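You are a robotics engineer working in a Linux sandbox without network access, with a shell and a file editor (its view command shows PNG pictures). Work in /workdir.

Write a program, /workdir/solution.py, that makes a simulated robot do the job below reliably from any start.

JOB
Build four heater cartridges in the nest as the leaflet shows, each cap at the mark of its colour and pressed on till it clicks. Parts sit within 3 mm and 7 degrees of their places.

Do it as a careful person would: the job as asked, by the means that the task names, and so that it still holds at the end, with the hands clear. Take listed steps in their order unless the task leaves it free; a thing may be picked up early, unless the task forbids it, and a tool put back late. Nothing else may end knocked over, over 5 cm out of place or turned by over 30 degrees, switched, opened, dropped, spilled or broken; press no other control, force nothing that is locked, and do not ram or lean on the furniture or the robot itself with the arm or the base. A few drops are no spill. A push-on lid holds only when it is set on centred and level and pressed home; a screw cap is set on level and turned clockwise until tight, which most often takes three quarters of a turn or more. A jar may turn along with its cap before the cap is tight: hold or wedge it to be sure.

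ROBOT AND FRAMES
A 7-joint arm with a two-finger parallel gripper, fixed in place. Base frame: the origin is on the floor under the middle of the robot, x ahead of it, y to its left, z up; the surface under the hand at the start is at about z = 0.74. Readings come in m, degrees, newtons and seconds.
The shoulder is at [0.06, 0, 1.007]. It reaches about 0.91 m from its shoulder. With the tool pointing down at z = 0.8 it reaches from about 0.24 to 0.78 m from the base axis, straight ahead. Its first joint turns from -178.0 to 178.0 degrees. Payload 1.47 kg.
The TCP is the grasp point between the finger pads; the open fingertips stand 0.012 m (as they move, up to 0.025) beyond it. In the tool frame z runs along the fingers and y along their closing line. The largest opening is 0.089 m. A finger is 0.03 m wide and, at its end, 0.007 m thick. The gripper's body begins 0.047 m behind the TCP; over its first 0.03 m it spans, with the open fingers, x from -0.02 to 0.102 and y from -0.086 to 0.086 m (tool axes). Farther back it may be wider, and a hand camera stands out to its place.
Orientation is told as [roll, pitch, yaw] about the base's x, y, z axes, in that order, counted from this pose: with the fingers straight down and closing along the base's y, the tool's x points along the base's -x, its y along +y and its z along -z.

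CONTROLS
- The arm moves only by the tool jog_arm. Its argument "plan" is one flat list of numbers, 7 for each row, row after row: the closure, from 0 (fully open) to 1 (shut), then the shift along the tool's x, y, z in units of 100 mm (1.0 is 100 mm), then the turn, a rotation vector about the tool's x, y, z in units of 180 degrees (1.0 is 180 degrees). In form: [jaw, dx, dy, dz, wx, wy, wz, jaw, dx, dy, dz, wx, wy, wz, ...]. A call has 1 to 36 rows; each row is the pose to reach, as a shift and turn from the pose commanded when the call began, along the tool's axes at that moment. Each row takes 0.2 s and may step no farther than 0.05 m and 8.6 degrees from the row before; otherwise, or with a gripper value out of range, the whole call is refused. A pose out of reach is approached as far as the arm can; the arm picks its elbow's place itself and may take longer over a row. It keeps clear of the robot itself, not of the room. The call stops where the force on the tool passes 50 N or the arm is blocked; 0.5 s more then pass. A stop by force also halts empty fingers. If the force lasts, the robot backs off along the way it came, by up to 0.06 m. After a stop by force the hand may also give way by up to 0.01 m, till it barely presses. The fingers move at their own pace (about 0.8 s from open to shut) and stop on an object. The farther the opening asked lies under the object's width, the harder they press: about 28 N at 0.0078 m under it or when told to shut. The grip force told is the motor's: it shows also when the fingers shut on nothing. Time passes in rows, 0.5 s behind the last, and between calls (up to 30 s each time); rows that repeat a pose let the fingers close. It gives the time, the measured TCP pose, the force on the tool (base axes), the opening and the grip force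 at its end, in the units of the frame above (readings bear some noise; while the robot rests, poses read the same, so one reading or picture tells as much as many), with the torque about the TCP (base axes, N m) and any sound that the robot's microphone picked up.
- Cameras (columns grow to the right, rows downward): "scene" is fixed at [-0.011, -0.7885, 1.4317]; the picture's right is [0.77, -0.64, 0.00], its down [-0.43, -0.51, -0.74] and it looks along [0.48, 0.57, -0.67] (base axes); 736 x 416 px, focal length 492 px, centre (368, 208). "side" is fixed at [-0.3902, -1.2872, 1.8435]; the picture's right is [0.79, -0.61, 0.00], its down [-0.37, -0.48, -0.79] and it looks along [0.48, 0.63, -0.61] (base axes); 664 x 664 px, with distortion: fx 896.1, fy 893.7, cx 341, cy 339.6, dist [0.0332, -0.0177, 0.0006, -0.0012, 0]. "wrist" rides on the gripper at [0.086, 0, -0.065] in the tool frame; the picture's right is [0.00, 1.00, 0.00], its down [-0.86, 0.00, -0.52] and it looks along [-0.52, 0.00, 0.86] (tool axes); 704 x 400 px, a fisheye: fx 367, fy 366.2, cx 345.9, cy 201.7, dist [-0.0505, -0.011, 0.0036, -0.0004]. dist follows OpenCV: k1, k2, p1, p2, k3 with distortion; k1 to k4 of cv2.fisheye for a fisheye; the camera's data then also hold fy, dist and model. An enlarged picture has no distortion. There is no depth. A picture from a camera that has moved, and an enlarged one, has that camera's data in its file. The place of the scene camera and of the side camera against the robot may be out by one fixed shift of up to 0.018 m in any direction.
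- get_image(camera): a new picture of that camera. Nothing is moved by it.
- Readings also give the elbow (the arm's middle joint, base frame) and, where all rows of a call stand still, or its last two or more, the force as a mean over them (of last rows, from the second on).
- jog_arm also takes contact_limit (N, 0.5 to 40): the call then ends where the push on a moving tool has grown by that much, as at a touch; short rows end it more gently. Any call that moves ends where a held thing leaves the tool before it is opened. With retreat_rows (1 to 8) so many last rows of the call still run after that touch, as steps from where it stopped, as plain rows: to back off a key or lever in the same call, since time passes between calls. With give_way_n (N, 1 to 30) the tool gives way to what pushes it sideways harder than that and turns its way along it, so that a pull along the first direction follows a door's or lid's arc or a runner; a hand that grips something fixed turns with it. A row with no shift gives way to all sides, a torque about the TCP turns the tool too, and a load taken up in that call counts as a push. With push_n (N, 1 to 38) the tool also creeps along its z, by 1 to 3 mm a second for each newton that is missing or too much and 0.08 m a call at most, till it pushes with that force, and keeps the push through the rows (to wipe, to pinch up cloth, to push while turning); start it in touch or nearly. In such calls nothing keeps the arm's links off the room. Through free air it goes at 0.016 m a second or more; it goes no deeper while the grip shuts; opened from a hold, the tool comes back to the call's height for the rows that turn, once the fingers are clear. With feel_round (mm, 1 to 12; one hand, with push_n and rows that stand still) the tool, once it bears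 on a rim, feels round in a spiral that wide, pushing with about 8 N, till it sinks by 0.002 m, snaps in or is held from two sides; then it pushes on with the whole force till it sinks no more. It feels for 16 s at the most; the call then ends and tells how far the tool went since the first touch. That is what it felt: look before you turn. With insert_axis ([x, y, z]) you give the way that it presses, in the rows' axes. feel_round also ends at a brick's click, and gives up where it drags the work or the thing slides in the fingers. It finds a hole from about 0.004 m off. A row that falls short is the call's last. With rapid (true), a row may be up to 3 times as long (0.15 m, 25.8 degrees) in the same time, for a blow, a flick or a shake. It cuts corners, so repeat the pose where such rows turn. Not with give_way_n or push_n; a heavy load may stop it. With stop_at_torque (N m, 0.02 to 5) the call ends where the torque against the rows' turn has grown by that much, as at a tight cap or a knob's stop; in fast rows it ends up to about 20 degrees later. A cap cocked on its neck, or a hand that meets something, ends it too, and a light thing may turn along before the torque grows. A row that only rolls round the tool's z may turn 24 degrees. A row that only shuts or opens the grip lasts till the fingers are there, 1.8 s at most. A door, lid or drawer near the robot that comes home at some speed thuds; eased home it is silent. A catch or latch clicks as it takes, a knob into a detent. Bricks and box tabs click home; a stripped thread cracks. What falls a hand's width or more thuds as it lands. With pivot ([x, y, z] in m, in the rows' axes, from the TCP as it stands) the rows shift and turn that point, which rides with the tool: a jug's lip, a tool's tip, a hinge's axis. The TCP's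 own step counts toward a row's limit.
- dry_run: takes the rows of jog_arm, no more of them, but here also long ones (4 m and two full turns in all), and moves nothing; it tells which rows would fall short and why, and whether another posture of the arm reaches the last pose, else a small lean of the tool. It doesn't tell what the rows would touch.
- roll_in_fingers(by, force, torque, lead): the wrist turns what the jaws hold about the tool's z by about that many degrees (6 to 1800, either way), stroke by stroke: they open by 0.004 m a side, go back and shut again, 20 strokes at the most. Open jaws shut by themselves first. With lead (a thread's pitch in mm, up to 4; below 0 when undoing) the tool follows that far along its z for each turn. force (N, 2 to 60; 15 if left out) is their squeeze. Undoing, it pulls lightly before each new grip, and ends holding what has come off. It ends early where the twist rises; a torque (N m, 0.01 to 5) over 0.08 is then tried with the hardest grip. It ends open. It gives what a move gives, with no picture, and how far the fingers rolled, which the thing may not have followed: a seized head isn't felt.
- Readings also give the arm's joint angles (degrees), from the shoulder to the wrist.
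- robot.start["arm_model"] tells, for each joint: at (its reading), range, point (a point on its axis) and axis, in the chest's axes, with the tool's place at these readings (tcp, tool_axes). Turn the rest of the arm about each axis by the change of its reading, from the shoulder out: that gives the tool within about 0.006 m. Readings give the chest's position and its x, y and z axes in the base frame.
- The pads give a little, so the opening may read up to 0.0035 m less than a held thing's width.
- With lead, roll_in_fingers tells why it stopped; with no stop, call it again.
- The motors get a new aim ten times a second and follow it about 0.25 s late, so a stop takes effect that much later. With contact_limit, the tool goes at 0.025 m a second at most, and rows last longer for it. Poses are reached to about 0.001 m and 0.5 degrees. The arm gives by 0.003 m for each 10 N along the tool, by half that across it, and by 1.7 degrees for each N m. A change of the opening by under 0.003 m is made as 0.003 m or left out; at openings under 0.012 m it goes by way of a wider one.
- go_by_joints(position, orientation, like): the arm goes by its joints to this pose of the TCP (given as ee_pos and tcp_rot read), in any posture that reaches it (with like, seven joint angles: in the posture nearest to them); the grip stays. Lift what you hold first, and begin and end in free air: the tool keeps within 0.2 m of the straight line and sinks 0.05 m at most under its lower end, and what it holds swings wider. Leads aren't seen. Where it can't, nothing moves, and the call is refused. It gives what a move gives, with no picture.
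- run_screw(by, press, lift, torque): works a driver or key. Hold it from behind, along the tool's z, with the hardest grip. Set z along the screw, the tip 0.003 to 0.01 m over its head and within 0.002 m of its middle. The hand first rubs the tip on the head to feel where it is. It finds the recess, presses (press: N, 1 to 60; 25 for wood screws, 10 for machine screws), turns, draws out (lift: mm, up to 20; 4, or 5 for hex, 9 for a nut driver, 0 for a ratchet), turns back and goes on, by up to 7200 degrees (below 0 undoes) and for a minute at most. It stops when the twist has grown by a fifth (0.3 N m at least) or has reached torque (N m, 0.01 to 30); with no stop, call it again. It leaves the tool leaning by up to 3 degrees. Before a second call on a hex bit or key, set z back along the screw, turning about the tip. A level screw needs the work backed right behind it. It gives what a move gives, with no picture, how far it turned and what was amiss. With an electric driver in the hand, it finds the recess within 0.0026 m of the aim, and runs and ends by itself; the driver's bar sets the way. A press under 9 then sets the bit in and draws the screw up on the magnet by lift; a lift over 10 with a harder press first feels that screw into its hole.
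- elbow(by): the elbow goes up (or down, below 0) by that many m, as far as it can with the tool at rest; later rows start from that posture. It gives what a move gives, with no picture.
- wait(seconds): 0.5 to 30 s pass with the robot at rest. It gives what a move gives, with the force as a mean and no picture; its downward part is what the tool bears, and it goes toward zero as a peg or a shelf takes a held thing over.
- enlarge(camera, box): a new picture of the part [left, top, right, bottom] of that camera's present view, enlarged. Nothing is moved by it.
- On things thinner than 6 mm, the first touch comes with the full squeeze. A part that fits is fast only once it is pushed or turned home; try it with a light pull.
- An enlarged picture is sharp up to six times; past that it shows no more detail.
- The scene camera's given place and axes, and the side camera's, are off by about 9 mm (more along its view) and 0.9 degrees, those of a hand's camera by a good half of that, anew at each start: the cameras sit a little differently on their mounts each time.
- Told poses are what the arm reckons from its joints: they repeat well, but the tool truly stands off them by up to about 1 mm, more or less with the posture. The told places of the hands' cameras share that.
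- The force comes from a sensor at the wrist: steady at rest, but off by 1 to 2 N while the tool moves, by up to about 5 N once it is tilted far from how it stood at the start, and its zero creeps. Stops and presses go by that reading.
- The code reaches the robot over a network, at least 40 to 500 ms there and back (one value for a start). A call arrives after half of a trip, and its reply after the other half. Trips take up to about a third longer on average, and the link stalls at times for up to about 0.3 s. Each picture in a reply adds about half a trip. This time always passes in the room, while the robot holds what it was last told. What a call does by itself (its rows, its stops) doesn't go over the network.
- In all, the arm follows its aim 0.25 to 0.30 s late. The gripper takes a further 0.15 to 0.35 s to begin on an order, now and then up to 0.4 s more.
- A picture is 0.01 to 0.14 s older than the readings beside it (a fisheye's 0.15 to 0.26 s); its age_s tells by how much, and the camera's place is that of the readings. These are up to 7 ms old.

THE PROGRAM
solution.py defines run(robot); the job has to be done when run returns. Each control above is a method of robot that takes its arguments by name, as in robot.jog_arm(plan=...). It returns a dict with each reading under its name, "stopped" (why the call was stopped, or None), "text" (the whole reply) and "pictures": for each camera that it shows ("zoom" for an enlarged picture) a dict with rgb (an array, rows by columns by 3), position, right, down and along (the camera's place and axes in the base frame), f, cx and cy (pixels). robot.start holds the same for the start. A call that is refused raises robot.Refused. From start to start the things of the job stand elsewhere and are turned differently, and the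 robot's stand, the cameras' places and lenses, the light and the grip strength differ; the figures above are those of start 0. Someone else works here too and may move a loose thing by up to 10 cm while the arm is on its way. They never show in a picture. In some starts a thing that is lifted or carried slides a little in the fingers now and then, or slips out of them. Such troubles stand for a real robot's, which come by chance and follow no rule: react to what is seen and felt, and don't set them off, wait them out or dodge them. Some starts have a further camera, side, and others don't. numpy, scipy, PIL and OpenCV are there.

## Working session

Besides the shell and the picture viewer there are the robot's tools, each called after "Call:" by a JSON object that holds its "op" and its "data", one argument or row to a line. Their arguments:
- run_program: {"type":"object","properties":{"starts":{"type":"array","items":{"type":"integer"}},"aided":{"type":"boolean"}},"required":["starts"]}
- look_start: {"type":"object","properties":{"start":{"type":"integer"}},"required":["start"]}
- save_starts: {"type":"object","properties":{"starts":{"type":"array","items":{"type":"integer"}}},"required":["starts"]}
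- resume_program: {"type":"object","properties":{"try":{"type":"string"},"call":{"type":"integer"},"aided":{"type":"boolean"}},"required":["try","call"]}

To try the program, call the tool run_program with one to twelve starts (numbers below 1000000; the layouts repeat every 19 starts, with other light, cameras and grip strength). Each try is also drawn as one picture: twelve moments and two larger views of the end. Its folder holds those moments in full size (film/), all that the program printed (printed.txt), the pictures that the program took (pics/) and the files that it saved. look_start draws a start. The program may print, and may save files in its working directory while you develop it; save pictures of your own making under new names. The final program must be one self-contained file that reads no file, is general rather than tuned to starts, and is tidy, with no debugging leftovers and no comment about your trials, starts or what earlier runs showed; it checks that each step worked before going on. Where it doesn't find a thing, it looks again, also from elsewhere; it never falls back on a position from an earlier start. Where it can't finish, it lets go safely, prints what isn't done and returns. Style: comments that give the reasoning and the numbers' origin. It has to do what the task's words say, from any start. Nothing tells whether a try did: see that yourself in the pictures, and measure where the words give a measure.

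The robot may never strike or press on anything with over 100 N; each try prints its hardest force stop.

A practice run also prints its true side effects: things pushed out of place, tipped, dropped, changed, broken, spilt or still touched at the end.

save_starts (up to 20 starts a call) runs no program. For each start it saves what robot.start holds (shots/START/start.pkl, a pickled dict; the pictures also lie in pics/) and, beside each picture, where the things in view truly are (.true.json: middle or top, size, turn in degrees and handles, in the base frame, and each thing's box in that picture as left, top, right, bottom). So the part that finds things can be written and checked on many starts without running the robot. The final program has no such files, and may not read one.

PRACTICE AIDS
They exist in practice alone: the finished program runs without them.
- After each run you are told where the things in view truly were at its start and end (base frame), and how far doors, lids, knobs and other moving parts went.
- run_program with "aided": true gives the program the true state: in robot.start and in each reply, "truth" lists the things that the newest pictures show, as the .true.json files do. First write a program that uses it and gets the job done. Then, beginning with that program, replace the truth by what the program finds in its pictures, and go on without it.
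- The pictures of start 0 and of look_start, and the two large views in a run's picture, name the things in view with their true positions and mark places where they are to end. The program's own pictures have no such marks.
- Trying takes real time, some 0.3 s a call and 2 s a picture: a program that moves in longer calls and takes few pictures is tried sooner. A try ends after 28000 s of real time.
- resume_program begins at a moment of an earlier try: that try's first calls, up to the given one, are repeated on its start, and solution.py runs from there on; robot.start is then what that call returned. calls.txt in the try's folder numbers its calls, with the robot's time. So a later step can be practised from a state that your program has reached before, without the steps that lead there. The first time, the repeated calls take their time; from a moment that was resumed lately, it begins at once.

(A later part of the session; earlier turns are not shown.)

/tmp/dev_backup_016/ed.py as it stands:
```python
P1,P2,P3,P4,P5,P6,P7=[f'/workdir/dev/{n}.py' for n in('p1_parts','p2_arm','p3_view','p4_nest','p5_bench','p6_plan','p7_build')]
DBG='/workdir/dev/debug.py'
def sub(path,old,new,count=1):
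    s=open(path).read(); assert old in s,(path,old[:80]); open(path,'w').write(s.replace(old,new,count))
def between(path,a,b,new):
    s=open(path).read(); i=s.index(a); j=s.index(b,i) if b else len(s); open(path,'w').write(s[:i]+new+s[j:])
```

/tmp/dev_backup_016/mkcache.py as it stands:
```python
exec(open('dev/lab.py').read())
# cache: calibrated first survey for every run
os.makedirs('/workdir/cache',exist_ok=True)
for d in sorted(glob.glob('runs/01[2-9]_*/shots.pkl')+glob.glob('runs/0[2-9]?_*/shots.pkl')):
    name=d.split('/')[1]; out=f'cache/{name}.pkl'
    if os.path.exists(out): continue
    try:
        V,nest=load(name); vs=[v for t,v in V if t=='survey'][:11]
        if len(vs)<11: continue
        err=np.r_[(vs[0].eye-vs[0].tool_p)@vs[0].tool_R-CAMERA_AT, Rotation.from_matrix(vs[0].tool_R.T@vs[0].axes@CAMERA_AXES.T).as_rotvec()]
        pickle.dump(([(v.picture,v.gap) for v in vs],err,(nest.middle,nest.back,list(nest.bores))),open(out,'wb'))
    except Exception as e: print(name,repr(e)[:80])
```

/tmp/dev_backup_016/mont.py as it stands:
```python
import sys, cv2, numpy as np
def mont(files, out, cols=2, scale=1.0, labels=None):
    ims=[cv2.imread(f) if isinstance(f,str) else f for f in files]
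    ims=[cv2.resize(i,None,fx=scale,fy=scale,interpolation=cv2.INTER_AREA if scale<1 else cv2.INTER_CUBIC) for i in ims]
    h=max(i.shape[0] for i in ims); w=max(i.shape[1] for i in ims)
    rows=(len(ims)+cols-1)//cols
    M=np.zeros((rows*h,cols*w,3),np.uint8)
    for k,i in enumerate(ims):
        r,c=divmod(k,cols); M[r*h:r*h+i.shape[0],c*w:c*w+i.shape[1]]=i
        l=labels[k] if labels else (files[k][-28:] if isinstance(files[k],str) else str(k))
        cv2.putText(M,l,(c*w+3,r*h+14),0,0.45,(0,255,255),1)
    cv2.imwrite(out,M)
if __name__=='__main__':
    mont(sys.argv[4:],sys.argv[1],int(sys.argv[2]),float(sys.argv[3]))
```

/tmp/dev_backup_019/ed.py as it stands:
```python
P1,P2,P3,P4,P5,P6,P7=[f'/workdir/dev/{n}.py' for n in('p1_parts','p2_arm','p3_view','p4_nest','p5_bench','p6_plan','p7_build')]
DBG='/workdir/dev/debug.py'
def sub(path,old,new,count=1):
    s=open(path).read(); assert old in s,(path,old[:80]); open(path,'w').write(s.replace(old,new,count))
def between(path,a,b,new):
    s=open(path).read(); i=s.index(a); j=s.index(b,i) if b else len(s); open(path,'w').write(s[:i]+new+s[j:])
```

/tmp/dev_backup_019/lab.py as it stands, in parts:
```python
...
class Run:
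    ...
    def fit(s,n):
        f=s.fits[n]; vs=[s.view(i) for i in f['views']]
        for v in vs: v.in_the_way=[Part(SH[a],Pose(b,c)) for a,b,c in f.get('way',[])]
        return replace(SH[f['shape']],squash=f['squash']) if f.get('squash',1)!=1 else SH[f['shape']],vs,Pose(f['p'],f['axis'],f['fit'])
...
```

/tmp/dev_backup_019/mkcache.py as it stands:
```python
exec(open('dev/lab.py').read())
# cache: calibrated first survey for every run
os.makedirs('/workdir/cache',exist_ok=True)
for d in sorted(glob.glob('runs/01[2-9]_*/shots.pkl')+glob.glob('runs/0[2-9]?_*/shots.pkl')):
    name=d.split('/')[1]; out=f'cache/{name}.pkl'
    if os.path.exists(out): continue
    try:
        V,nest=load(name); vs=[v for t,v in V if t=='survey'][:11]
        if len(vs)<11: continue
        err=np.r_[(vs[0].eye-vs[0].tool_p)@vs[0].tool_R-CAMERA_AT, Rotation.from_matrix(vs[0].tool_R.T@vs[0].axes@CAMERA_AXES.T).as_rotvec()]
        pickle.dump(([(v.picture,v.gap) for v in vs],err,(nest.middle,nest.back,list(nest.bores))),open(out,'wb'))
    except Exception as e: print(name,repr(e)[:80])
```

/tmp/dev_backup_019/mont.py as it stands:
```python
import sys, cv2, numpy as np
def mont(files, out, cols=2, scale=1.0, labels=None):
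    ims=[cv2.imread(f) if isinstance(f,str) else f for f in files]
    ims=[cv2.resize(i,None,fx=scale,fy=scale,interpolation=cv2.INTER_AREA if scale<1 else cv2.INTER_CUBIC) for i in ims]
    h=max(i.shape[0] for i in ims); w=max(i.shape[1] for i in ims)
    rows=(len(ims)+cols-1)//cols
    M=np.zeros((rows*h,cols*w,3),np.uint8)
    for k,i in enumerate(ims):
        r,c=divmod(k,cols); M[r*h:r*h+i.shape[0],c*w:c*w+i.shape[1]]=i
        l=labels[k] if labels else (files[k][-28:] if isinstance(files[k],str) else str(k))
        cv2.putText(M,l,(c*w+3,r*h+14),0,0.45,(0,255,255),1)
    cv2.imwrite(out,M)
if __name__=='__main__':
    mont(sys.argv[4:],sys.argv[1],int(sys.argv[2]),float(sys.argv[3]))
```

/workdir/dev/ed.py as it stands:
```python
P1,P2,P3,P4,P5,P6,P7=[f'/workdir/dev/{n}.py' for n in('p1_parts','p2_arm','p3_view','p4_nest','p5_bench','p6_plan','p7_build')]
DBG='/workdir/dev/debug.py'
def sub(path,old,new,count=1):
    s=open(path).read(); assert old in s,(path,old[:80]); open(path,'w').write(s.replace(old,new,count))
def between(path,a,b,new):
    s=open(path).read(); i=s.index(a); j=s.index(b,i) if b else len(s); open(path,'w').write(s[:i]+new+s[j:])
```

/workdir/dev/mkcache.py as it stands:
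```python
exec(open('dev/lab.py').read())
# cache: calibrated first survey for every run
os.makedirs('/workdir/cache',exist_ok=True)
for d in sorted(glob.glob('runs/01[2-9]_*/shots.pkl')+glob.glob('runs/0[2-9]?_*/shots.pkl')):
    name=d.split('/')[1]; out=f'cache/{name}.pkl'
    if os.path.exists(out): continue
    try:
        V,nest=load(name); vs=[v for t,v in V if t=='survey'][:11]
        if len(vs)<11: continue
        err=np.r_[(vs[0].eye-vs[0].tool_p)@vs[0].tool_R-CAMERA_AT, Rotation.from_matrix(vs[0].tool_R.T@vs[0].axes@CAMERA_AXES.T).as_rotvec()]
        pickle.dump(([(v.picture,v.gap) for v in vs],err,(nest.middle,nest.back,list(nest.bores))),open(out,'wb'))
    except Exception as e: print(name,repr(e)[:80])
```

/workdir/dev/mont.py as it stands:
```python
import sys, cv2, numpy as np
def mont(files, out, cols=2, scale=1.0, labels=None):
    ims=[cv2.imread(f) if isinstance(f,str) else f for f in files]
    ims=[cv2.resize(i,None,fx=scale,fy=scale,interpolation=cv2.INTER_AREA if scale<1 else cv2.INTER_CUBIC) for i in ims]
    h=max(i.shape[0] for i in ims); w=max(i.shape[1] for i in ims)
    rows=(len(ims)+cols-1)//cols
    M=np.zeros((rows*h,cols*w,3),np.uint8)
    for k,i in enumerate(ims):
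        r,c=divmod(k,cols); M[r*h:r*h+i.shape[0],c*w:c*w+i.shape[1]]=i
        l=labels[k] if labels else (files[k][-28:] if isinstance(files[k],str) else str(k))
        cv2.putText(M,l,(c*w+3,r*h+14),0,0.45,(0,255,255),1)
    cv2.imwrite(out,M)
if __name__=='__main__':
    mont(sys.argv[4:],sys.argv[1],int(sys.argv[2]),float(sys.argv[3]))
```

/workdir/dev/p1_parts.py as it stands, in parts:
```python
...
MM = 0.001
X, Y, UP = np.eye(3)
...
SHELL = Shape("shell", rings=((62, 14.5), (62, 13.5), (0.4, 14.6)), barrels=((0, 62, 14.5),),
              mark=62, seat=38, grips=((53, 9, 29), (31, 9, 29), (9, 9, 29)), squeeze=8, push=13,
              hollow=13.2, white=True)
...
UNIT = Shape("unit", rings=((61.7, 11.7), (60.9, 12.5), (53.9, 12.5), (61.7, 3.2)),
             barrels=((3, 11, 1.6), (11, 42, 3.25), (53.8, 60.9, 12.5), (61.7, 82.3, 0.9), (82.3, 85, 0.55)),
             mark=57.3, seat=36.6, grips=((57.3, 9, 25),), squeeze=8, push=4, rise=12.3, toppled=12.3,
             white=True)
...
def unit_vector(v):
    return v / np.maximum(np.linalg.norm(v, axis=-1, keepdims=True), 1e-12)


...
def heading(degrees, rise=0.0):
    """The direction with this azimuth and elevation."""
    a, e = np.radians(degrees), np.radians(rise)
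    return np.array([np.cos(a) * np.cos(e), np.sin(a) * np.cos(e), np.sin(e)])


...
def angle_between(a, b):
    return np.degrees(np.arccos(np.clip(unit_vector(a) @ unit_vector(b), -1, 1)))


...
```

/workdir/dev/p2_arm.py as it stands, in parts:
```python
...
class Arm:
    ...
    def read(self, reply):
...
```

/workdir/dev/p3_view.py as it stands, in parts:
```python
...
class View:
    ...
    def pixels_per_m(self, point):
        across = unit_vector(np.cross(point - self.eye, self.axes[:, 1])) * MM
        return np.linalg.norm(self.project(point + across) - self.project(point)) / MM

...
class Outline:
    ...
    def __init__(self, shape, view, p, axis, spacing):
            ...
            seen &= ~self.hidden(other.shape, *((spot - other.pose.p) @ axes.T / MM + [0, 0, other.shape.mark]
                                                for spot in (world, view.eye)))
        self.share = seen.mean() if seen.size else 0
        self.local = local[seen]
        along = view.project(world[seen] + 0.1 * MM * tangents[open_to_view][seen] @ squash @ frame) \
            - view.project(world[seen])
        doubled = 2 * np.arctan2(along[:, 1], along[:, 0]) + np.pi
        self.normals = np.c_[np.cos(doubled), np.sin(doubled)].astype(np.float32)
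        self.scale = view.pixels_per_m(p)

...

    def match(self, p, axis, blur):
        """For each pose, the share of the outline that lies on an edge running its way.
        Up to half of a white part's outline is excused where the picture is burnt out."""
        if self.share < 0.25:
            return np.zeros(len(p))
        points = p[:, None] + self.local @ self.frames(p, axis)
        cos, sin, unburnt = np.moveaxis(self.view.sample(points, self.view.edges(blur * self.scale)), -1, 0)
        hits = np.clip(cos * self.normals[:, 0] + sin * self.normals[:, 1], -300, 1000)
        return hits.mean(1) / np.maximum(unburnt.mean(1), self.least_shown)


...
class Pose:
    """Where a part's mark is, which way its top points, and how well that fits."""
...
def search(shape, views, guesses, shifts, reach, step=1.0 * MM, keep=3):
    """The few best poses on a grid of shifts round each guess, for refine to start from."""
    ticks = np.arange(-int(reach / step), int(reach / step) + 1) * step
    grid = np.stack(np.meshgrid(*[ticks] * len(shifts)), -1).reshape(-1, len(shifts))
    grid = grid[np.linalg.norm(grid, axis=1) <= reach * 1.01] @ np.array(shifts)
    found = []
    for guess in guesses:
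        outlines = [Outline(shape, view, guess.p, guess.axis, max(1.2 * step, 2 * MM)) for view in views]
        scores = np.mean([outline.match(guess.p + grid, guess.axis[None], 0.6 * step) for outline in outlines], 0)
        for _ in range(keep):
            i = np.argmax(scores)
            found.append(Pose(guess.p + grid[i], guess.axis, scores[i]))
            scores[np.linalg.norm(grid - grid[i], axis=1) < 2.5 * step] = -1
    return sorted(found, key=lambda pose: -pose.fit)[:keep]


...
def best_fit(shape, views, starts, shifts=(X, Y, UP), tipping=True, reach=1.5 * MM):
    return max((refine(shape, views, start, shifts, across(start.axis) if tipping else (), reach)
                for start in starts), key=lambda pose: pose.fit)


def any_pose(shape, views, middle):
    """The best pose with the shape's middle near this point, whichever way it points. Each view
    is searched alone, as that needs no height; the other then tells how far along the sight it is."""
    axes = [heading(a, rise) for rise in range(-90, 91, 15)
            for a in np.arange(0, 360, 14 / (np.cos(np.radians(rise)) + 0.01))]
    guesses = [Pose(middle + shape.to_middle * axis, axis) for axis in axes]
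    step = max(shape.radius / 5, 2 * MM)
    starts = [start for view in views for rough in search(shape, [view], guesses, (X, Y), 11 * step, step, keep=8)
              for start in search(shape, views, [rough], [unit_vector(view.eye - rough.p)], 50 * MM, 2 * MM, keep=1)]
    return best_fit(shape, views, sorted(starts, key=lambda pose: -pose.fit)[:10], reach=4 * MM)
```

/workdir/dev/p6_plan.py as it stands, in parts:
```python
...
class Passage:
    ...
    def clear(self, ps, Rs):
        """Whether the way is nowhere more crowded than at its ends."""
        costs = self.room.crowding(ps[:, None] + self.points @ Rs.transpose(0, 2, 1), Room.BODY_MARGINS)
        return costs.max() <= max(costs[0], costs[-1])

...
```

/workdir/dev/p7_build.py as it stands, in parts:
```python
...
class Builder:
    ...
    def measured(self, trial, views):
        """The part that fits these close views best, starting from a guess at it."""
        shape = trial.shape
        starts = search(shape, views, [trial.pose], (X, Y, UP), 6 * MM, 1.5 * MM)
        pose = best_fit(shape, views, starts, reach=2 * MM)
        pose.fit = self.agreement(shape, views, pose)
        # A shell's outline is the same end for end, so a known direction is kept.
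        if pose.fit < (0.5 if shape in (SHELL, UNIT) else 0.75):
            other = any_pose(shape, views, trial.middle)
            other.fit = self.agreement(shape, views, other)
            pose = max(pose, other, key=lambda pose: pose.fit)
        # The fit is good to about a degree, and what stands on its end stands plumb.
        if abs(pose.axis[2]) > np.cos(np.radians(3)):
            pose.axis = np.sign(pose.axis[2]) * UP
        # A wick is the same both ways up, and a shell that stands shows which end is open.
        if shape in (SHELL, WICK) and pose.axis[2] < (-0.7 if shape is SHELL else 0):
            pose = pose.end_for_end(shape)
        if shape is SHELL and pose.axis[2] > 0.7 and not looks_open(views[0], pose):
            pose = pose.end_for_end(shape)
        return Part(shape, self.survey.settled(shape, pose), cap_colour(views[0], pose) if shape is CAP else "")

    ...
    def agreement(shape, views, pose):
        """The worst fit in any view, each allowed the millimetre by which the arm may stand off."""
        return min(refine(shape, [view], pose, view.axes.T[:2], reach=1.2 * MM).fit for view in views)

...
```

View /tmp/a.png

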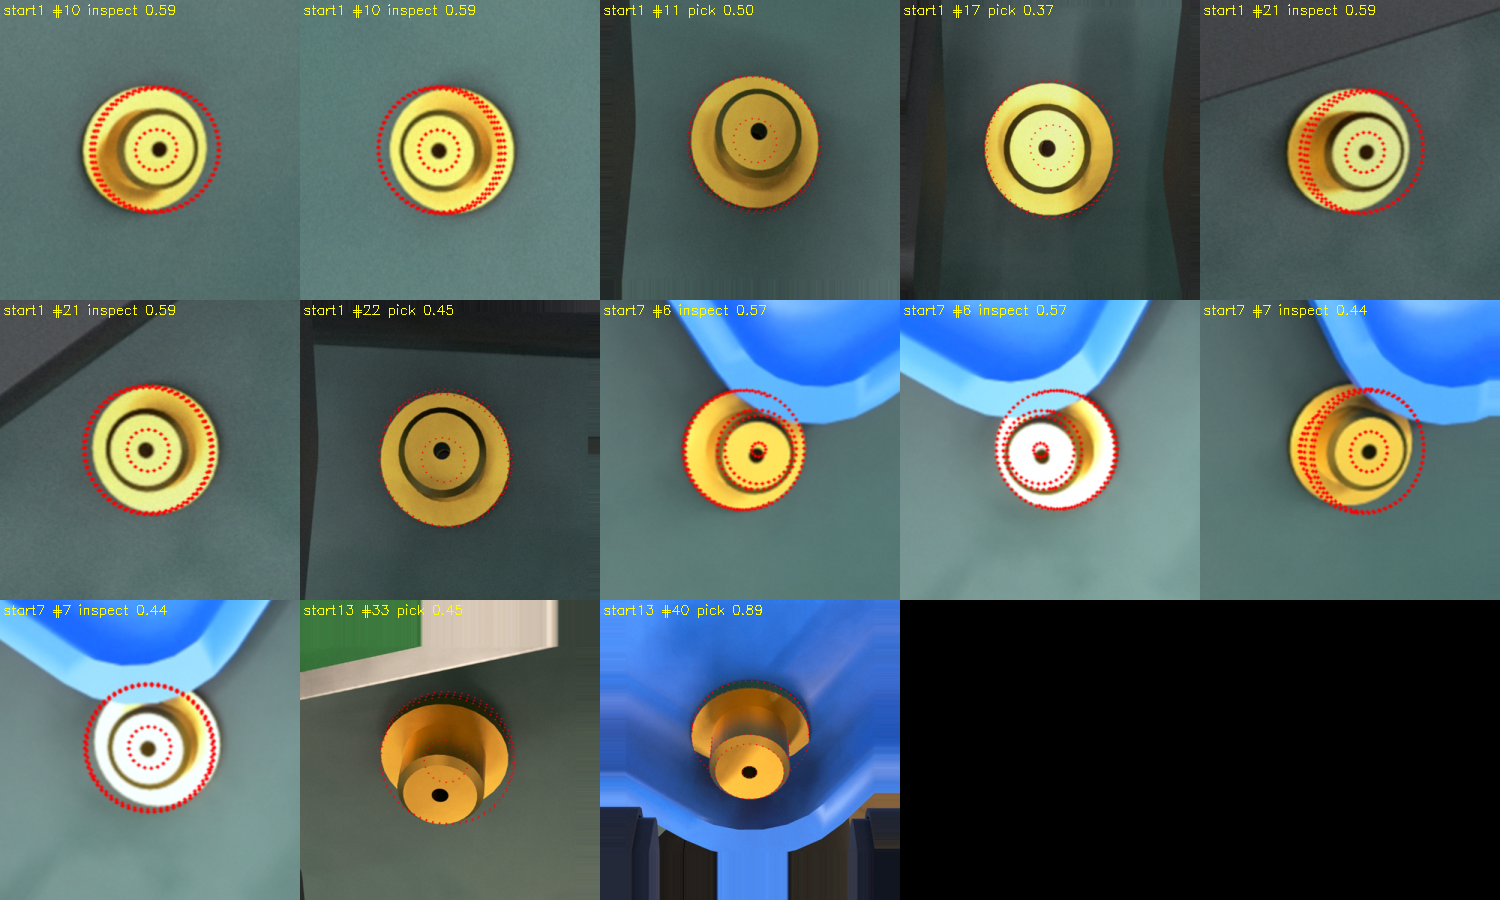

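```bash
cd /workdir && cat > /tmp/e.py <<'EOF'
exec(open('/workdir/dev/ed.py').read())
between(P3,'def any_pose',None,'''def any_pose(shape, views, middle):
    """The best pose with the shape's middle near this point, whichever way it points. Each view
    is searched alone, as that needs no height; the other then tells how far along the sight it is."""
    step, starts = max(shape.radius / 5, 2 * MM), []
    # A pose that shows few edges is easily matched, so each range of elevations gets its own trials.
    for rises in ((-90, -75, -60), (-45, -30, -15), (0, 15, 30, 45), (60, 75), (90,)):
        axes = [heading(a, rise) for rise in rises for a in np.arange(0, 360, 14 / (np.cos(np.radians(rise)) + 0.01))]
        guesses = [Pose(middle + shape.to_middle * axis, axis) for axis in axes]
        found = [search(shape, views, [rough], [unit_vector(view.eye - rough.p)], 50 * MM, 2 * MM, keep=1)[0]
                 for view in views for rough in search(shape, [view], guesses, (X, Y), 11 * step, step, keep=4)]
        starts += sorted(found, key=lambda pose: -pose.fit)[:3]
    return best_fit(shape, views, starts, reach=4 * MM)
''')
sub(P7,"        if pose.fit < (0.5 if shape in (SHELL, UNIT) else 0.75):","        if pose.fit < (0.5 if shape in (SHELL, UNIT) else 0.8):")
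EOF
python3 /tmp/e.py; cat > dev/insp_eval.py <<'EOF'
exec(open('/workdir/dev/lab.py').read())
import gc
# re-fit all logged inspections from a neutral guess
for run in sys.argv[2:]:
    r=Run(run)
    for n,f in r.fits.items():
        if f['tag']!='inspect' or (sys.argv[1]!='all' and f['shape']!=sys.argv[1]): continue
        sh,vs,pose=r.fit(n); t=time.time()
        mid=pose.p-sh.to_middle*pose.axis+np.array([.008,-.006,.002])
        o=any_pose(sh,vs,mid); o.fit=Builder.agreement(sh,vs,o)
        m=o.p-sh.to_middle*o.axis
        print(f"{run} #{n} {sh.name} was {pose.fit:.2f} {angle_between(pose.axis,UP):.0f} now {o.fit:.2f} {angle_between(o.axis,UP):.1f} mid {m.round(4)} {time.time()-t:.0f}s",flush=True)
        r.cache.clear(); gc.collect()
EOF
python3 dev/insp_eval.py contact 022_start1 022_start3 022_start7 022_start13 020_start48 2>&1 | grep -v Warn
```

```text
022_start1 #9 contact was 0.57 175 now 0.89 0.4 mid [ 0.7134 -0.1291  0.7448] 3s
022_start1 #10 contact was 0.59 176 now 0.90 0.3 mid [ 0.7104 -0.1574  0.7451] 3s
022_start1 #13 contact was 0.62 180 now 0.88 0.2 mid [ 0.712  -0.1538  0.7454] 3s
022_start1 #15 contact was 0.57 174 now 0.84 0.0 mid [0.3445 0.3304 0.7447] 3s
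022_start1 #16 contact was 0.58 174 now 0.86 0.1 mid [0.3407 0.3322 0.7453] 3s
022_start1 #18 contact was 0.57 175 now 0.86 0.0 mid [0.3407 0.3323 0.745 ] 3s
022_start1 #20 contact was 0.58 175 now 0.87 0.1 mid [0.6335 0.162  0.7449] 3s
022_start1 #21 contact was 0.59 174 now 0.84 0.1 mid [0.6317 0.1643 0.7455] 3s
022_start1 #23 contact was 0.61 175 now 0.87 0.3 mid [0.6316 0.1639 0.7456] 3s
022_start1 #39 contact was 0.61 6 now 0.87 0.3 mid [ 0.6325 -0.0269  0.7496] 3s
022_start1 #40 contact was 0.86 0 now 0.86 0.4 mid [ 0.5943 -0.0247  0.7485] 3s
022_start1 #42 contact was 0.88 0 now 0.88 0.4 mid [0.5278 0.1307 0.7497] 3s
022_start1 #43 contact was 0.85 0 now 0.85 0.1 mid [0.5481 0.0951 0.749 ] 3s
022_start1 #45 contact was 0.72 0 now 0.72 0.9 mid [0.5287 0.1584 0.7487] 3s
022_start1 #46 contact was 0.70 0 now 0.71 0.8 mid [0.551  0.1936 0.7493] 4s
022_start3 #9 contact was 0.55 170 now 0.87 0.4 mid [ 0.3605 -0.3694  0.7501] 3s
022_start3 #10 contact was 0.59 172 now 0.86 0.2 mid [ 0.3242 -0.3509  0.7504] 3s
022_start3 #12 contact was 0.54 168 now 0.92 0.2 mid [0.3437 0.4695 0.7468] 2s
022_start3 #16 contact was 0.60 173 now 0.91 0.2 mid [ 0.414  -0.4608  0.7465] 2s
022_start3 #17 contact was 0.66 180 now 0.90 0.3 mid [ 0.4346 -0.4268  0.7464] 2s
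022_start3 #19 contact was 0.60 174 now 0.89 0.5 mid [ 0.4345 -0.4264  0.7454] 2s
022_start3 #21 contact was 0.91 0 now 0.91 0.3 mid [ 0.4582 -0.2157  0.7465] 2s
022_start3 #22 contact was 0.91 0 now 0.75 2.7 mid [ 0.4384 -0.2525  0.7456] 2s
022_start3 #24 contact was 0.87 0 now 0.87 0.4 mid [ 0.2475 -0.4197  0.7502] 2s
022_start3 #25 contact was 0.87 0 now 0.87 0.4 mid [ 0.2495 -0.3795  0.7507] 2s
022_start3 #27 contact was 0.58 173 now 0.82 0.4 mid [ 0.4821 -0.1291  0.7463] 3s
022_start3 #28 contact was 0.61 174 now 0.86 0.3 mid [ 0.4822 -0.129   0.7465] 3s
022_start3 #30 contact was 0.59 174 now 0.86 0.2 mid [ 0.4823 -0.1288  0.7466] 3s
022_start3 #37 contact was 0.92 0 now 0.92 0.1 mid [ 0.2763 -0.5481  0.7458] 2s
022_start3 #38 contact was 0.60 175 now 0.91 0.1 mid [ 0.2764 -0.548   0.7455] 2s
022_start3 #39 contact was 0.86 0 now 0.86 0.4 mid [ 0.4821 -0.129   0.7456] 2s
022_start7 #6 contact was 0.57 6 now 0.76 0.7 mid [ 0.338  -0.2727  0.7458] 3s
022_start7 #7 contact was 0.44 167 now 0.77 0.8 mid [ 0.338  -0.2725  0.7456] 2s
022_start7 #10 contact was 0.85 0 now 0.85 0.2 mid [ 0.3863 -0.3797  0.7498] 3s
022_start13 #12 contact was 0.46 167 now 0.78 1.3 mid [0.4876 0.2226 0.7454] 3s
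022_start13 #13 contact was 0.61 7 now 0.84 0.6 mid [0.4878 0.2213 0.7456] 3s
022_start13 #15 contact was 0.88 0 now 0.88 0.2 mid [ 0.2989 -0.5681  0.7495] 2s
022_start13 #16 contact was 0.84 0 now 0.84 0.2 mid [ 0.3188 -0.5337  0.7501] 2s
022_start13 #18 contact was 0.90 0 now 0.90 0.1 mid [ 0.4018 -0.291   0.7457] 3s
022_start13 #19 contact was 0.92 0 now 0.92 0.3 mid [ 0.3815 -0.256   0.7455] 3s
022_start13 #26 contact was 0.73 174 now 0.93 0.0 mid [ 0.3816 -0.2559  0.745 ] 3s
022_start13 #28 contact was 0.67 180 now 0.92 0.3 mid [ 0.3816 -0.2561  0.7454] 2s
022_start13 #29 contact was 0.67 180 now 0.90 0.1 mid [ 0.4223 -0.248   0.7463] 3s
022_start13 #30 contact was 0.52 177 now 0.80 0.7 mid [0.4878 0.2211 0.7454] 2s
022_start13 #32 contact was 0.61 176 now 0.91 0.2 mid [ 0.4214 -0.2079  0.7451] 3s
022_start13 #36 contact was 0.67 180 now 0.91 0.1 mid [ 0.4213 -0.208   0.7456] 3s
022_start13 #38 contact was 0.78 0 now 0.78 0.3 mid [ 0.254  -0.3568  0.7489] 2s
022_start13 #39 contact was 0.66 0 now 0.67 0.3 mid [ 0.2513 -0.3148  0.7495] 2s
022_start13 #45 contact was 0.67 0 now 0.68 0.3 mid [ 0.2515 -0.3152  0.7495] 2s
020_start48 #98 contact was 0.85 1 now 0.86 0.8 mid [0.5682 0.0263 0.7496] 3s
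020_start48 #102 contact was 0.58 115 now 0.25 36.7 mid [0.4595 0.1413 0.742 ] 3s
020_start48 #108 contact was 0.59 115 now 0.59 114.9 mid [0.4597 0.1431 0.7484] 3s
020_start48 #109 contact was 0.58 115 now 0.58 114.9 mid [0.4595 0.1432 0.7484] 2s
020_start48 #110 contact was 0.58 115 now 0.25 36.7 mid [0.4598 0.1413 0.7425] 3s
```

```bash
cd /workdir && cat > /tmp/t.py <<'EOF'
exec(open('/workdir/dev/lab.py').read())
r=Run('020_start48')
for n in (102,110):
    shape,views,pose=r.fit(n); print('true',pose)
    middle=pose.p-shape.to_middle*pose.axis+np.array([.008,-.006,.002]); step=2e-3
    axes = [heading(a, rise) for rise in (-45,-30,-15) for a in np.arange(0, 360, 14 / (np.cos(np.radians(rise)) + 0.01))]
    guesses = [Pose(middle + shape.to_middle * axis, axis) for axis in axes]
    for view in views:
        for rough in search(shape, [view], guesses, (X, Y), 11 * step, step, keep=8):
            s=search(shape, views, [rough], [unit_vector(view.eye - rough.p)], 50 * MM, 2 * MM, keep=1)[0]
            b=best_fit(shape,views,[s],reach=4*MM)
            print(f"{rough.fit:.2f} ang {angle_between(rough.axis,pose.axis):.0f} d {((rough.p-pose.p)/MM).round()} -> {s.fit:.2f} {((s.p-pose.p)/MM).round()} -> {b.fit:.2f} {angle_between(b.axis,pose.axis):.0f}")
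EOF
python3 /tmp/t.py 2>&1 | grep -v Warn
```

```text
true Pose(p=array([0.4582, 0.1371, 0.7451]), axis=array([-0.1732, -0.8909, -0.4198]), fit=0.582586181640625)
0.84 ang 127 d [28.  6.  3.] -> 0.57 [28.  6.  5.] -> 0.17 132
0.83 ang 117 d [27.  5.  3.] -> 0.55 [27.  5.  5.] -> 0.17 132
0.82 ang 127 d [22.  2.  3.] -> 0.55 [22.  3.  7.] -> 0.17 130
0.81 ang 117 d [19.  1.  3.] -> 0.56 [19.  1.  5.] -> 0.19 41
0.81 ang 117 d [-1. -9.  3.] -> 0.55 [-1. -9.  3.] -> 0.14 136
0.80 ang 10 d [-0. -0.  3.] -> 0.62 [ 0. -1. -1.] -> 0.67 0
0.79 ang 127 d [14. -2.  3.] -> 0.56 [14. -1.  7.] -> 0.07 69
0.78 ang 117 d [ 7. -5.  3.] -> 0.54 [ 7. -5.  3.] -> 0.17 107
0.77 ang 41 d [ 12. -16.   3.] -> 0.57 [ 10. -12. -25.] -> 0.17 54
0.75 ang 41 d [ 18. -12.   3.] -> 0.53 [ 18. -10.  -5.] -> 0.22 57
0.74 ang 41 d [  4. -20.   3.] -> 0.49 [  6. -21.  13.] -> 0.19 49
0.74 ang 41 d [26. -8.  3.] -> 0.51 [27. -9. 13.] -> 0.23 57
0.71 ang 54 d [ 12. -17.   3.] -> 0.48 [ 11. -15.  -9.] -> 0.11 83
0.71 ang 28 d [  9. -18.   3.] -> 0.48 [  4. -12. -46.] -> 0.24 3
0.71 ang 41 d [32. -4.  3.] -> 0.48 [33. -6. 15.] -> 0.22 56
0.70 ang 28 d [ 15. -14.   3.] -> 0.49 [ 14. -13.  -7.] -> 0.20 56
true Pose(p=array([0.4583, 0.1371, 0.7451]), axis=array([-0.1751, -0.8905, -0.4199]), fit=0.581075927734375)
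0.84 ang 127 d [28.  6.  3.] -> 0.56 [28.  7.  7.] -> 0.17 130
0.83 ang 117 d [27.  5.  3.] -> 0.55 [27.  6.  7.] -> 0.13 114
0.81 ang 127 d [22.  2.  3.] -> 0.54 [22.  3.  7.] -> 0.19 138
0.80 ang 117 d [19.  1.  3.] -> 0.55 [19.  1.  5.] -> 0.10 100
0.80 ang 117 d [ 1. -9.  3.] -> 0.55 [ 1. -9.  5.] -> 0.16 140
0.80 ang 10 d [-0. -0.  3.] -> 0.63 [ 0. -1. -1.] -> 0.67 0
0.78 ang 127 d [4. 4. 3.] -> 0.60 [ 3.  9. 24.] -> 0.22 111
0.77 ang 127 d [14. -2.  3.] -> 0.55 [14. -1.  7.] -> 0.18 139
0.75 ang 41 d [ 10. -18.   3.] -> 0.52 [  9. -16.  -7.] -> 0.11 17
0.75 ang 41 d [ 16. -14.   3.] -> 0.54 [ 16. -12.  -7.] -> 0.18 64
0.74 ang 41 d [ 22. -10.   3.] -> 0.51 [22. -8. -5.] -> 0.21 54
0.73 ang 41 d [  4. -20.   3.] -> 0.49 [  6. -21.  15.] -> 0.21 57
0.71 ang 41 d [32. -4.  3.] -> 0.49 [33. -6. 15.] -> 0.17 47
0.70 ang 28 d [  9. -18.   3.] -> 0.47 [  8. -17.  -9.] -> 0.11 17
0.69 ang 28 d [ 15. -14.   3.] -> 0.49 [ 14. -13.  -7.] -> 0.10 84
0.69 ang 92 d [10.  5.  0.] -> 0.58 [  8.   8. -12.] -> 0.31 79
```

```bash
cd /workdir && (python3 dev/insp_eval.py all 016_start12 016_start13 016_start16 016_start9 019_start10 019_start12 019_start13 019_start14 019_start9 020_start48 021_start0 021_start2 021_start5 2>&1 | grep -v Warn > /tmp/before.txt &) ; sleep 20; cat > /tmp/e.py <<'EOF'
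exec(open('/workdir/dev/ed.py').read())
sub(P3,'''    def match(self, p, axis, blur):
''','''    def balance(self):
        """Gives less weight to the outline's main direction, so that straight clutter doesn't pass for it."""
        main = self.normals.mean(0) if len(self.normals) else np.zeros(2)
        self.weights = 1 - self.normals @ unit_vector(main) * min(1.3 * np.linalg.norm(main), 0.75)
        return self

    def match(self, p, axis, blur):
''')
sub(P3,'''        return hits.mean(1) / np.maximum(unburnt.mean(1), self.least_shown)''','''        return hits @ self.weights / np.maximum(unburnt @ self.weights, self.least_shown * self.weights.sum())''')
sub(P3,'''        self.scale = view.pixels_per_m(p)''','''        self.weights = np.ones(len(doubled), np.float32)
        self.scale = view.pixels_per_m(p)''')
sub(P3,'''max(1.2 * step, 2 * MM)) for view in views]''','''max(1.2 * step, 2 * MM)).balance() for view in views]''')
EOF
python3 /tmp/e.py;  python3 dev/insp_eval.py all 016_start12 016_start13 016_start16 016_start9 019_start10 019_start12 019_start13 019_start14 019_start9 020_start48 021_start0 021_start2 021_start5 2>&1 | grep -v Warn > /tmp/after.txt; sleep 15; wc -l /tmp/before.txt /tmp/after.txt; tail -3 /tmp/after.txt
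```

```text
Still running in the background as job /tmp/bash_jobs.1000/ff17fa66aa5a (pid 408).
```

```bash
cd /workdir && cat /tmp/bash_jobs.1000/ff17fa66aa5a/stdout; python3 - <<'EOF'
import re,numpy as np
def rd(f):
    d={}
    for l in open(f):
        m=re.match(r'(\S+) #(\d+) (\w+) was (\S+) (\S+) now (\S+) (\S+)',l)
        if m: d[m[1],m[2]]=(m[3],float(m[4]),float(m[5]),float(m[6]),float(m[7]))
    return d
a,b=rd('/tmp/before.txt'),rd('/tmp/after.txt')
n=0
for k in a:
    if k in b:
        s,w,wa,x,xa=a[k]; y,ya=b[k][3:]
        if max(w,x,y)>0.45:
            n+=1
            if max(w,x,y)-min(w,x,y)>0.06: print(k,s,'was',w,wa,'plain',x,xa,'bal',y,ya)
print(n)
EOF
```

```text
  366 /tmp/before.txt
  366 /tmp/after.txt
  732 total
021_start5 #6 wick was 0.55 90 now 0.55 89.9 mid [0.3722 0.3184 0.7567] 3s
021_start5 #7 wick was 0.59 90 now 0.59 90.1 mid [0.4064 0.3361 0.7579] 3s
021_start5 #9 wick was 0.77 0 now 0.83 180.0 mid [0.3831 0.4755 0.7641] 2s
('019_start10', '2') unit was 0.45 77.0 plain 0.55 77.4 bal 0.55 77.4
('019_start10', '3') unit was 0.47 78.0 plain 0.54 78.4 bal 0.54 78.4
('019_start10', '9') unit was 0.48 78.0 plain 0.57 77.9 bal 0.57 77.8
('019_start10', '26') wick was 0.61 0.0 plain 0.86 179.8 bal 0.86 179.7
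('019_start10', '28') unit was 0.39 176.0 plain 0.53 167.2 bal 0.53 166.9
('019_start10', '29') contact was 0.55 50.0 plain 0.66 49.3 bal 0.61 50.4
('019_start10', '40') shell was 0.61 90.0 plain 0.55 87.2 bal 0.5 91.8
('019_start10', '45') shell was 0.71 180.0 plain 0.62 0.4 bal 0.62 0.4
('019_start10', '47') unit was 0.4 170.0 plain 0.47 166.5 bal 0.46 167.2
('019_start10', '48') wick was 0.36 50.0 plain 0.55 129.8 bal 0.4 97.8
('019_start10', '53') wick was 0.77 0.0 plain 0.65 179.3 bal 0.65 179.3
('019_start10', '54') wick was 0.6 0.0 plain 0.8 179.2 bal 0.8 179.3
('019_start10', '59') unit was 0.32 3.0 plain 0.63 172.5 bal 0.63 172.5
('019_start10', '62') shell was 0.59 90.0 plain 0.65 90.3 bal 0.65 90.3
('019_start10', '64') shell was 0.7 180.0 plain 0.8 0.1 bal 0.8 0.1
('019_start10', '66') shell was 0.6 91.0 plain 0.72 90.2 bal 0.72 90.3
('019_start10', '70') shell was 0.56 90.0 plain 0.67 91.2 bal 0.67 91.2
('019_start10', '75') shell was 0.75 0.0 plain 0.69 0.4 bal 0.69 0.4
('019_start10', '76') unit was 0.35 178.0 plain 0.5 166.4 bal 0.51 166.0
('019_start10', '77') wick was 0.36 50.0 plain 0.51 108.7 bal 0.51 110.2
('019_start10', '79') unit was 0.34 130.0 plain 0.45 89.8 bal 0.58 89.4
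('019_start10', '82') wick was 0.74 0.0 plain 0.85 179.9 bal 0.85 179.9
('019_start10', '83') wick was 0.58 0.0 plain 0.73 179.6 bal 0.73 179.6
('019_start10', '86') unit was 0.31 168.0 plain 0.62 177.7 bal 0.59 176.7
('019_start10', '89') unit was 0.23 13.0 plain 0.46 153.0 bal 0.31 164.3
('019_start12', '31') cap was 0.36 172.0 plain 0.48 14.2 bal 0.48 22.3
('019_start12', '33') cap was 0.4 164.0 plain 0.55 16.5 bal 0.55 16.5
('019_start12', '34') cap was 0.34 168.0 plain 0.5 1.1 bal 0.5 1.1
('019_start12', '35') cap was 0.53 168.0 plain 0.46 5.2 bal 0.46 5.2
('019_start12', '42') shell was 0.53 180.0 plain 0.69 179.7 bal 0.69 179.7
('019_start12', '48') shell was 0.54 180.0 plain 0.8 0.4 bal 0.8 0.4
('019_start12', '50') shell was 0.6 88.0 plain 0.67 90.2 bal 0.67 90.2
('019_start12', '52') shell was 0.65 1.0 plain 0.72 0.4 bal 0.72 0.4
('019_start12', '83') unit was 0.5 78.0 plain 0.42 75.6 bal 0.42 75.7
('019_start12', '122') contact was 0.28 8.0 plain 0.65 31.7 bal 0.65 31.7
('019_start12', '128') contact was 0.6 157.0 plain 0.0 153.8 bal 0.0 153.8
('019_start12', '144') contact was 0.28 10.0 plain 0.61 12.4 bal 0.61 12.4
('019_start12', '147') contact was 0.86 175.0 plain 0.97 0.1 bal 0.97 0.1
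('019_start12', '148') contact was 0.16 50.0 plain 0.23 78.5 bal 0.51 153.3
('019_start12', '149') contact was 0.79 165.0 plain 0.61 161.8 bal 0.61 158.4
('019_start12', '153') contact was 0.71 168.0 plain 0.96 0.4 bal 0.96 0.4
('019_start12', '154') contact was 0.58 167.0 plain 0.95 0.2 bal 0.95 0.1
('019_start12', '155') contact was 0.88 177.0 plain 0.97 0.0 bal 0.96 0.0
('019_start12', '157') contact was 0.0 15.0 plain 0.13 88.5 bal 0.59 158.0
('019_start12', '158') contact was 0.14 14.0 plain 0.72 20.1 bal 0.72 20.1
('019_start12', '159') contact was 0.21 21.0 plain 0.63 163.9 bal 0.63 163.9
('019_start12', '164') contact was 0.72 24.0 plain 0.96 0.2 bal 0.96 0.2
('019_start12', '168') contact was 0.59 7.0 plain 0.66 30.1 bal 0.66 30.1
('019_start12', '169') contact was 0.54 168.0 plain 0.59 156.4 bal 0.72 163.1
('019_start12', '176') contact was 0.47 152.0 plain 0.95 0.1 bal 0.95 0.1
('019_start12', '179') contact was 0.11 27.0 plain 0.69 152.7 bal 0.68 154.4
('019_start12', '180') contact was 0.66 165.0 plain 0.94 0.5 bal 0.94 0.5
('019_start12', '182') contact was 0.54 137.0 plain 0.43 139.0 bal 0.51 137.5
('019_start12', '189') contact was 0.66 150.0 plain 0.0 158.9 bal 0.0 157.3
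('019_start12', '193') contact was 0.51 147.0 plain 0.78 19.5 bal 0.78 19.5
('019_start12', '197') contact was 0.58 150.0 plain 0.77 30.2 bal 0.77 30.2
('019_start12', '201') contact was 0.72 163.0 plain 0.95 0.1 bal 0.95 0.1
('019_start12', '202') contact was 0.77 178.0 plain 0.53 1.1 bal 0.53 1.1
('019_start12', '203') contact was 0.55 162.0 plain 0.95 1.0 bal 0.96 0.2
('019_start12', '207') contact was 0.63 157.0 plain 0.63 162.5 bal 0.0 47.7
('019_start12', '212') contact was 0.77 176.0 plain 0.96 0.4 bal 0.51 171.6
('019_start12', '217') contact was 0.58 171.0 plain 0.76 162.9 bal 0.76 162.9
('019_start12', '221') contact was 0.57 155.0 plain 0.95 0.1 bal 0.82 23.2
('019_start12', '224') contact was 0.53 165.0 plain 0.94 0.2 bal 0.94 0.2
('019_start12', '226') contact was 0.75 167.0 plain 0.59 141.0 bal 0.55 140.9
('019_start12', '230') contact was 0.63 149.0 plain 0.0 31.4 bal 0.0 31.4
('019_start12', '233') contact was 0.28 9.0 plain 0.79 29.9 bal 0.63 15.4
('019_start12', '234') contact was 0.76 176.0 plain 0.52 179.3 bal 0.53 170.0
('019_start12', '237') contact was 0.0 15.0 plain 0.55 176.6 bal 0.55 176.6
('019_start12', '239') contact was 0.76 160.0 plain 0.7 163.9 bal 0.0 154.6
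('019_start12', '243') contact was 0.68 151.0 plain 0.93 1.4 bal 0.93 1.4
('019_start12', '247') contact was 0.62 147.0 plain 0.0 21.8 bal 0.0 21.8
('019_start12', '251') contact was 0.7 150.0 plain 0.0 27.5 bal 0.0 27.5
('019_start13', '62') unit was 0.36 167.0 plain 0.45 173.4 bal 0.46 176.5
('019_start13', '65') unit was 0.34 2.0 plain 0.4 160.6 bal 0.59 179.2
('019_start13', '103') unit was 0.33 17.0 plain 0.46 167.4 bal 0.46 167.4
('019_start13', '105') unit was 0.5 17.0 plain 0.36 14.1 bal 0.48 165.6
('019_start13', '107') unit was 0.42 16.0 plain 0.37 163.6 bal 0.48 4.8
('019_start13', '108') unit was 0.56 7.0 plain 0.42 14.2 bal 0.39 148.0
('019_start13', '134') unit was 0.57 78.0 plain 0.43 76.3 bal 0.43 76.3
('019_start13', '145') contact was 0.0 50.0 plain 0.65 56.8 bal 0.0 37.8
('019_start13', '148') contact was 0.57 175.0 plain 0.69 178.5 bal 0.69 178.5
('019_start13', '167') contact was 0.52 159.0 plain 0.81 15.0 bal 0.96 0.4
('019_start13', '168') contact was 0.71 9.0 plain 0.92 0.1 bal 0.92 0.1
('019_start13', '169') contact was 0.78 172.0 plain 0.94 0.1 bal 0.7 3.7
('019_start13', '170') contact was 0.5 168.0 plain 0.67 176.1 bal 0.65 174.9
('019_start13', '172') contact was 0.78 175.0 plain 0.95 0.2 bal 0.95 0.2
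('019_start13', '173') contact was 0.79 177.0 plain 0.71 9.5 bal 0.95 0.4
('019_start13', '175') contact was 0.59 171.0 plain 0.7 177.9 bal 0.71 176.9
('019_start13', '182') contact was 0.73 171.0 plain 0.93 0.0 bal 0.93 0.0
('019_start13', '183') contact was 0.62 167.0 plain 0.92 0.2 bal 0.92 0.2
('019_start13', '184') contact was 0.78 171.0 plain 0.47 1.7 bal 0.47 1.7
('019_start13', '185') contact was 0.61 176.0 plain 0.73 178.7 bal 0.73 178.7
('019_start13', '187') cap was 0.42 19.0 plain 0.67 8.1 bal 0.53 159.3
('019_start13', '188') cap was 0.44 162.0 plain 0.69 14.7 bal 0.69 14.7
('019_start13', '189') cap was 0.41 163.0 plain 0.49 165.8 bal 0.49 165.8
('019_start13', '199') contact was 0.52 167.0 plain 0.69 179.7 bal 0.68 178.5
('019_start13', '200') cap was 0.45 51.0 plain 0.55 13.3 bal 0.55 13.3
('019_start13', '201') cap was 0.42 16.0 plain 0.68 6.8 bal 0.68 6.8
('019_start13', '203') cap was 0.11 46.0 plain 0.47 93.2 bal 0.5 2.5
('019_start13', '206') contact was 0.77 175.0 plain 0.69 176.2 bal 0.69 176.2
('019_start13', '207') contact was 0.85 177.0 plain 0.91 0.4 bal 0.91 0.4
('019_start13', '208') contact was 0.58 170.0 plain 0.72 179.3 bal 0.72 179.3
('019_start13', '210') cap was 0.33 173.0 plain 0.62 10.1 bal 0.62 10.1
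('019_start13', '211') cap was 0.51 173.0 plain 0.65 159.4 bal 0.65 159.4
('019_start13', '212') cap was 0.42 161.0 plain 0.43 93.5 bal 0.55 6.8
('019_start13', '213') cap was 0.0 14.0 plain 0.52 5.1 bal 0.48 172.5
('019_start13', '220') contact was 0.79 171.0 plain 0.92 0.2 bal 0.84 31.6
('019_start13', '221') contact was 0.76 171.0 plain 0.93 0.1 bal 0.93 0.1
('019_start13', '222') contact was 0.69 174.0 plain 0.85 2.4 bal 0.85 2.4
('019_start13', '223') contact was 0.62 177.0 plain 0.71 177.6 bal 0.71 177.6
('019_start14', '38') wick was 0.77 1.0 plain 0.82 179.4 bal 0.87 179.6
('019_start14', '44') wick was 0.83 0.0 plain 0.9 179.8 bal 0.9 179.8
('019_start9', '10') shell was 0.63 180.0 plain 0.53 0.7 bal 0.65 179.8
('019_start9', '14') shell was 0.71 0.0 plain 0.78 0.4 bal 0.78 0.4
('020_start48', '102') contact was 0.58 115.0 plain 0.25 36.7 bal 0.58 114.9
('020_start48', '110') contact was 0.58 115.0 plain 0.25 36.7 bal 0.58 114.9
('021_start0', '6') unit was 0.09 90.0 plain 0.58 78.0 bal 0.58 77.9
235
```

```bash
cd /workdir && cat dev/stock_eval.py; python3 dev/mkcache.py 2>&1 | tail -2; ls cache | wc -l; ls cache | tr '\n' ' '
```

```text
exec(open('dev/lab.py').read())
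class B(Builder):
    def __init__(s,nest): s.nest=nest; s.survey=None; s.stacks={c:[] for c in nest.bores}; s.loose=[]; s.in_work=None; s.log=[]
    def inspect(s,trials):
        p=trials[0]; ok=any(np.linalg.norm(np.array(t['centre'])-p.middle)<0.012 and p.shape.name in t['name'] for t in s.T)
        s.log.append(f"{p.shape.name[:2]}{p.pose.fit:.2f}{'' if ok else 'X'}")
        if ok: s.loose.append(p)
for n in sys.argv[1:] or NAMES:
    V,nest=cached(n); b=B(nest); b.T=truth(int(n.split('start')[1])); t=time.time(); b.take_stock(V)
    bad=[(p.shape.name,p.middle.round(3)) for p in b.loose if p.shape is not CAP and not any(np.linalg.norm(np.array(t['centre'])-p.middle)<0.012 and p.shape.name in t['name'] for t in b.T)]
    print(n,len(b.loose),b.log,bad,f'{time.time()-t:.0f}s',flush=True)
014_start3 Trouble("the nest's marks show in too few pictures to calibrate the camera")
017_start9 IndexError('list index out of range')
37
012_start0.pkl 012_start2.pkl 014_start1.pkl 014_start4.pkl 014_start5.pkl 014_start6.pkl 014_start7.pkl 015_start11.pkl 015_start15.pkl 015_start17.pkl 015_start18.pkl 015_start3.pkl 015_start8.pkl 016_start12.pkl 016_start13.pkl 016_start16.pkl 016_start9.pkl 018_start9.pkl 019_start10.pkl 019_start12.pkl 019_start13.pkl 019_start14.pkl 019_start9.pkl 020_start47.pkl 020_start48.pkl 020_start50.pkl 020_start51.pkl 020_start52.pkl 020_start54.pkl 021_start0.pkl 021_start12.pkl 021_start2.pkl 021_start5.pkl 022_start1.pkl 022_start13.pkl 022_start3.pkl 022_start7.pkl 
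```

```bash
cd /workdir && (python3 dev/stock_eval.py 012_start0 012_start2 014_start1 014_start4 014_start5 014_start6 014_start7 015_start11 015_start15 015_start17 015_start18 015_start3 015_start8 016_start12 016_start13 016_start16 016_start9 019_start10 019_start14 020_start47 020_start48 020_start50 020_start51 020_start52 020_start54 > /tmp/stock.txt 2>&1 &); tail -12 runs/022_start7/log.txt | cut -c1-170; python3 - <<'EOF'
import numpy as np
np.set_printoptions(suppress=True,linewidth=220,precision=3)
R=np.loadtxt('runs/022_start7/reads.txt')
print(R[-12:][:,[0,1,2,3,4,5,6,7,8,9,10,11,12,13,17]])
EOF
grep -n -B6 -A2 "fell short\|did not get" runs/022_start3/log.txt | cut -c1-170
```

```text
    edge 4.2 f [ 0.1 -0.7  0.2]
  #7 t250 inspect contact fit 0.44 p [ 0.3383 -0.2702  0.7397] off-vertical 167.5 
trouble the contact did not come along with the fingers
  #8 t322 inspect cap fit 0.91 p [ 0.4555 -0.3787  0.7604] off-vertical 0.0 
  #9 t331 inspect cap fit 0.89 p [ 0.4527 -0.3243  0.7604] off-vertical 0.0 
  #10 t341 inspect contact fit 0.85 p [ 0.3863 -0.3797  0.7554] off-vertical 0.0 
    go_by_joints no: it found no way there; nothing moved [ 0.368 -0.186  1.04 ] [  0.  23. 149.] [-31. -42.  -0. 148.   0.  51.  -0.]
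Stopped, as the arm did not get to where it was sent
Not done: the red cartridge lacks its shell, wick, unit, contact, cap.
Not done: the yellow cartridge lacks its shell, wick, unit, contact, cap.
Not done: the green cartridge lacks its shell, wick, unit, contact, cap.
Not done: the blue cartridge lacks its shell, wick, unit, contact, cap.
[[329.5     0.371  -0.362   1.04   -0.2    22.9   130.4   -49.9   -16.8     0.4   130.2     0.4    43.7    -0.2     0.089]
 [330.8     0.37   -0.361   1.04   -0.2    22.9   130.4   -49.8   -17.      0.4   130.3     0.4    43.7    -0.1     0.089]
 [334.7     0.424  -0.297   1.039   0.2    22.7   140.7   -44.1   -18.1     4.6   131.4     1.8    44.     -1.1     0.089]
 [336.      0.424  -0.294   1.04    0.1    23.2   140.9   -43.9   -18.8     4.5   132.      2.1    43.5    -1.5     0.089]
 [337.3     0.424  -0.294   1.04    0.1    23.2   141.    -43.9   -18.8     4.5   132.      2.1    43.5    -1.5     0.089]
 [340.      0.298  -0.404   1.04   -0.1    23.1   120.6   -54.    -18.6    -5.    131.8    -2.4    43.6     1.8     0.089]
 [341.4     0.299  -0.404   1.04    0.     23.1   120.6   -54.    -18.6    -5.    131.8    -2.5    43.6     1.8     0.089]
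 [347.      0.368  -0.186   1.041   0.1    22.5   148.6   -46.2   -42.6    12.3   147.5    12.3    52.3    -9.7     0.089]
 [348.3     0.368  -0.186   1.041   0.     22.4   148.6   -46.2   -42.5    12.2   147.5    12.3    52.3    -9.7     0.089]
 [350.1     0.344  -0.21    1.04    0.     22.4   143.2   -52.9   -44.4    13.2   148.3    13.8    53.3   -10.8     0.089]
 [351.1     0.326  -0.23    1.041   0.1    22.4   139.    -55.4   -44.4    11.6   148.6    12.2    53.3    -9.9     0.089]
 [352.3     0.325  -0.231   1.04    0.1    22.4   139.1   -55.4   -44.5    11.6   148.7    12.2    53.1    -9.9     0.089]]
42-  #10 t316 inspect contact fit 0.59 p [ 0.3237 -0.3495  0.7439] off-vertical 171.7 
43-RAKED contact [-36.  18.  -0.] axis [-0.04  0.14 -0.99] pick 2.9
44-  #11 t328 pick contact fit 0.45 p [ 0.3247 -0.348   0.7439] off-vertical 171.2 
45-    grip 12.8 26.8 f [-0.16  0.02  0.91]
46-    go_by_joints no: it found no way there; nothing moved [0.436 0.137 0.99 ] [  -0.   -0. -160.] [ 20. -14.  -0. 128.   0.  66.   0.]
47-    go_by_joints no: it found no way there; nothing moved [0.257 0.506 0.875] [ -0.  -8. -30.] [ 72.  20.   0. 106. -10.  56. -73.]
48:trouble the arm was stopped on its way: the arm fell short
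49:while putting a part down: the arm did not get to where it was sent
50-  #12 t373 inspect contact fit 0.54 p [0.3458 0.468  0.7403] off-vertical 168.4 
51-  #13 t444 inspect cap fit 0.90 p [ 0.3092 -0.3976  0.7611] off-vertical 0.0 
--
146-  #34 t1098 pick cap fit 0.54 p [ 0.3222 -0.355   0.7427] off-vertical 179.9 
147-    grip 33.2 21.0 f [ 0.52  0.29 -1.24]
148-  #35 t1128 inspect cap fit 0.67 p [0.2625 0.4911 0.7568] off-vertical 90.2 
149-LAID [ 1.   -0.01 -0.  ]
150-  #36 t1140 pick contact fit 0.96 p [ 0.2497 -0.3796  0.7574] off-vertical 0.0 
151-    grip 12.8 21.1 f [ 0.22  0.42 -0.6 ]
152:trouble the arm did not get to where it was sent
153-  #37 t1173 inspect contact fit 0.92 p [ 0.2763 -0.5481  0.7521] off-vertical 0.0 
154-  #38 t1247 inspect contact fit 0.60 p [ 0.2769 -0.5475  0.7394] off-vertical 175.5 
```

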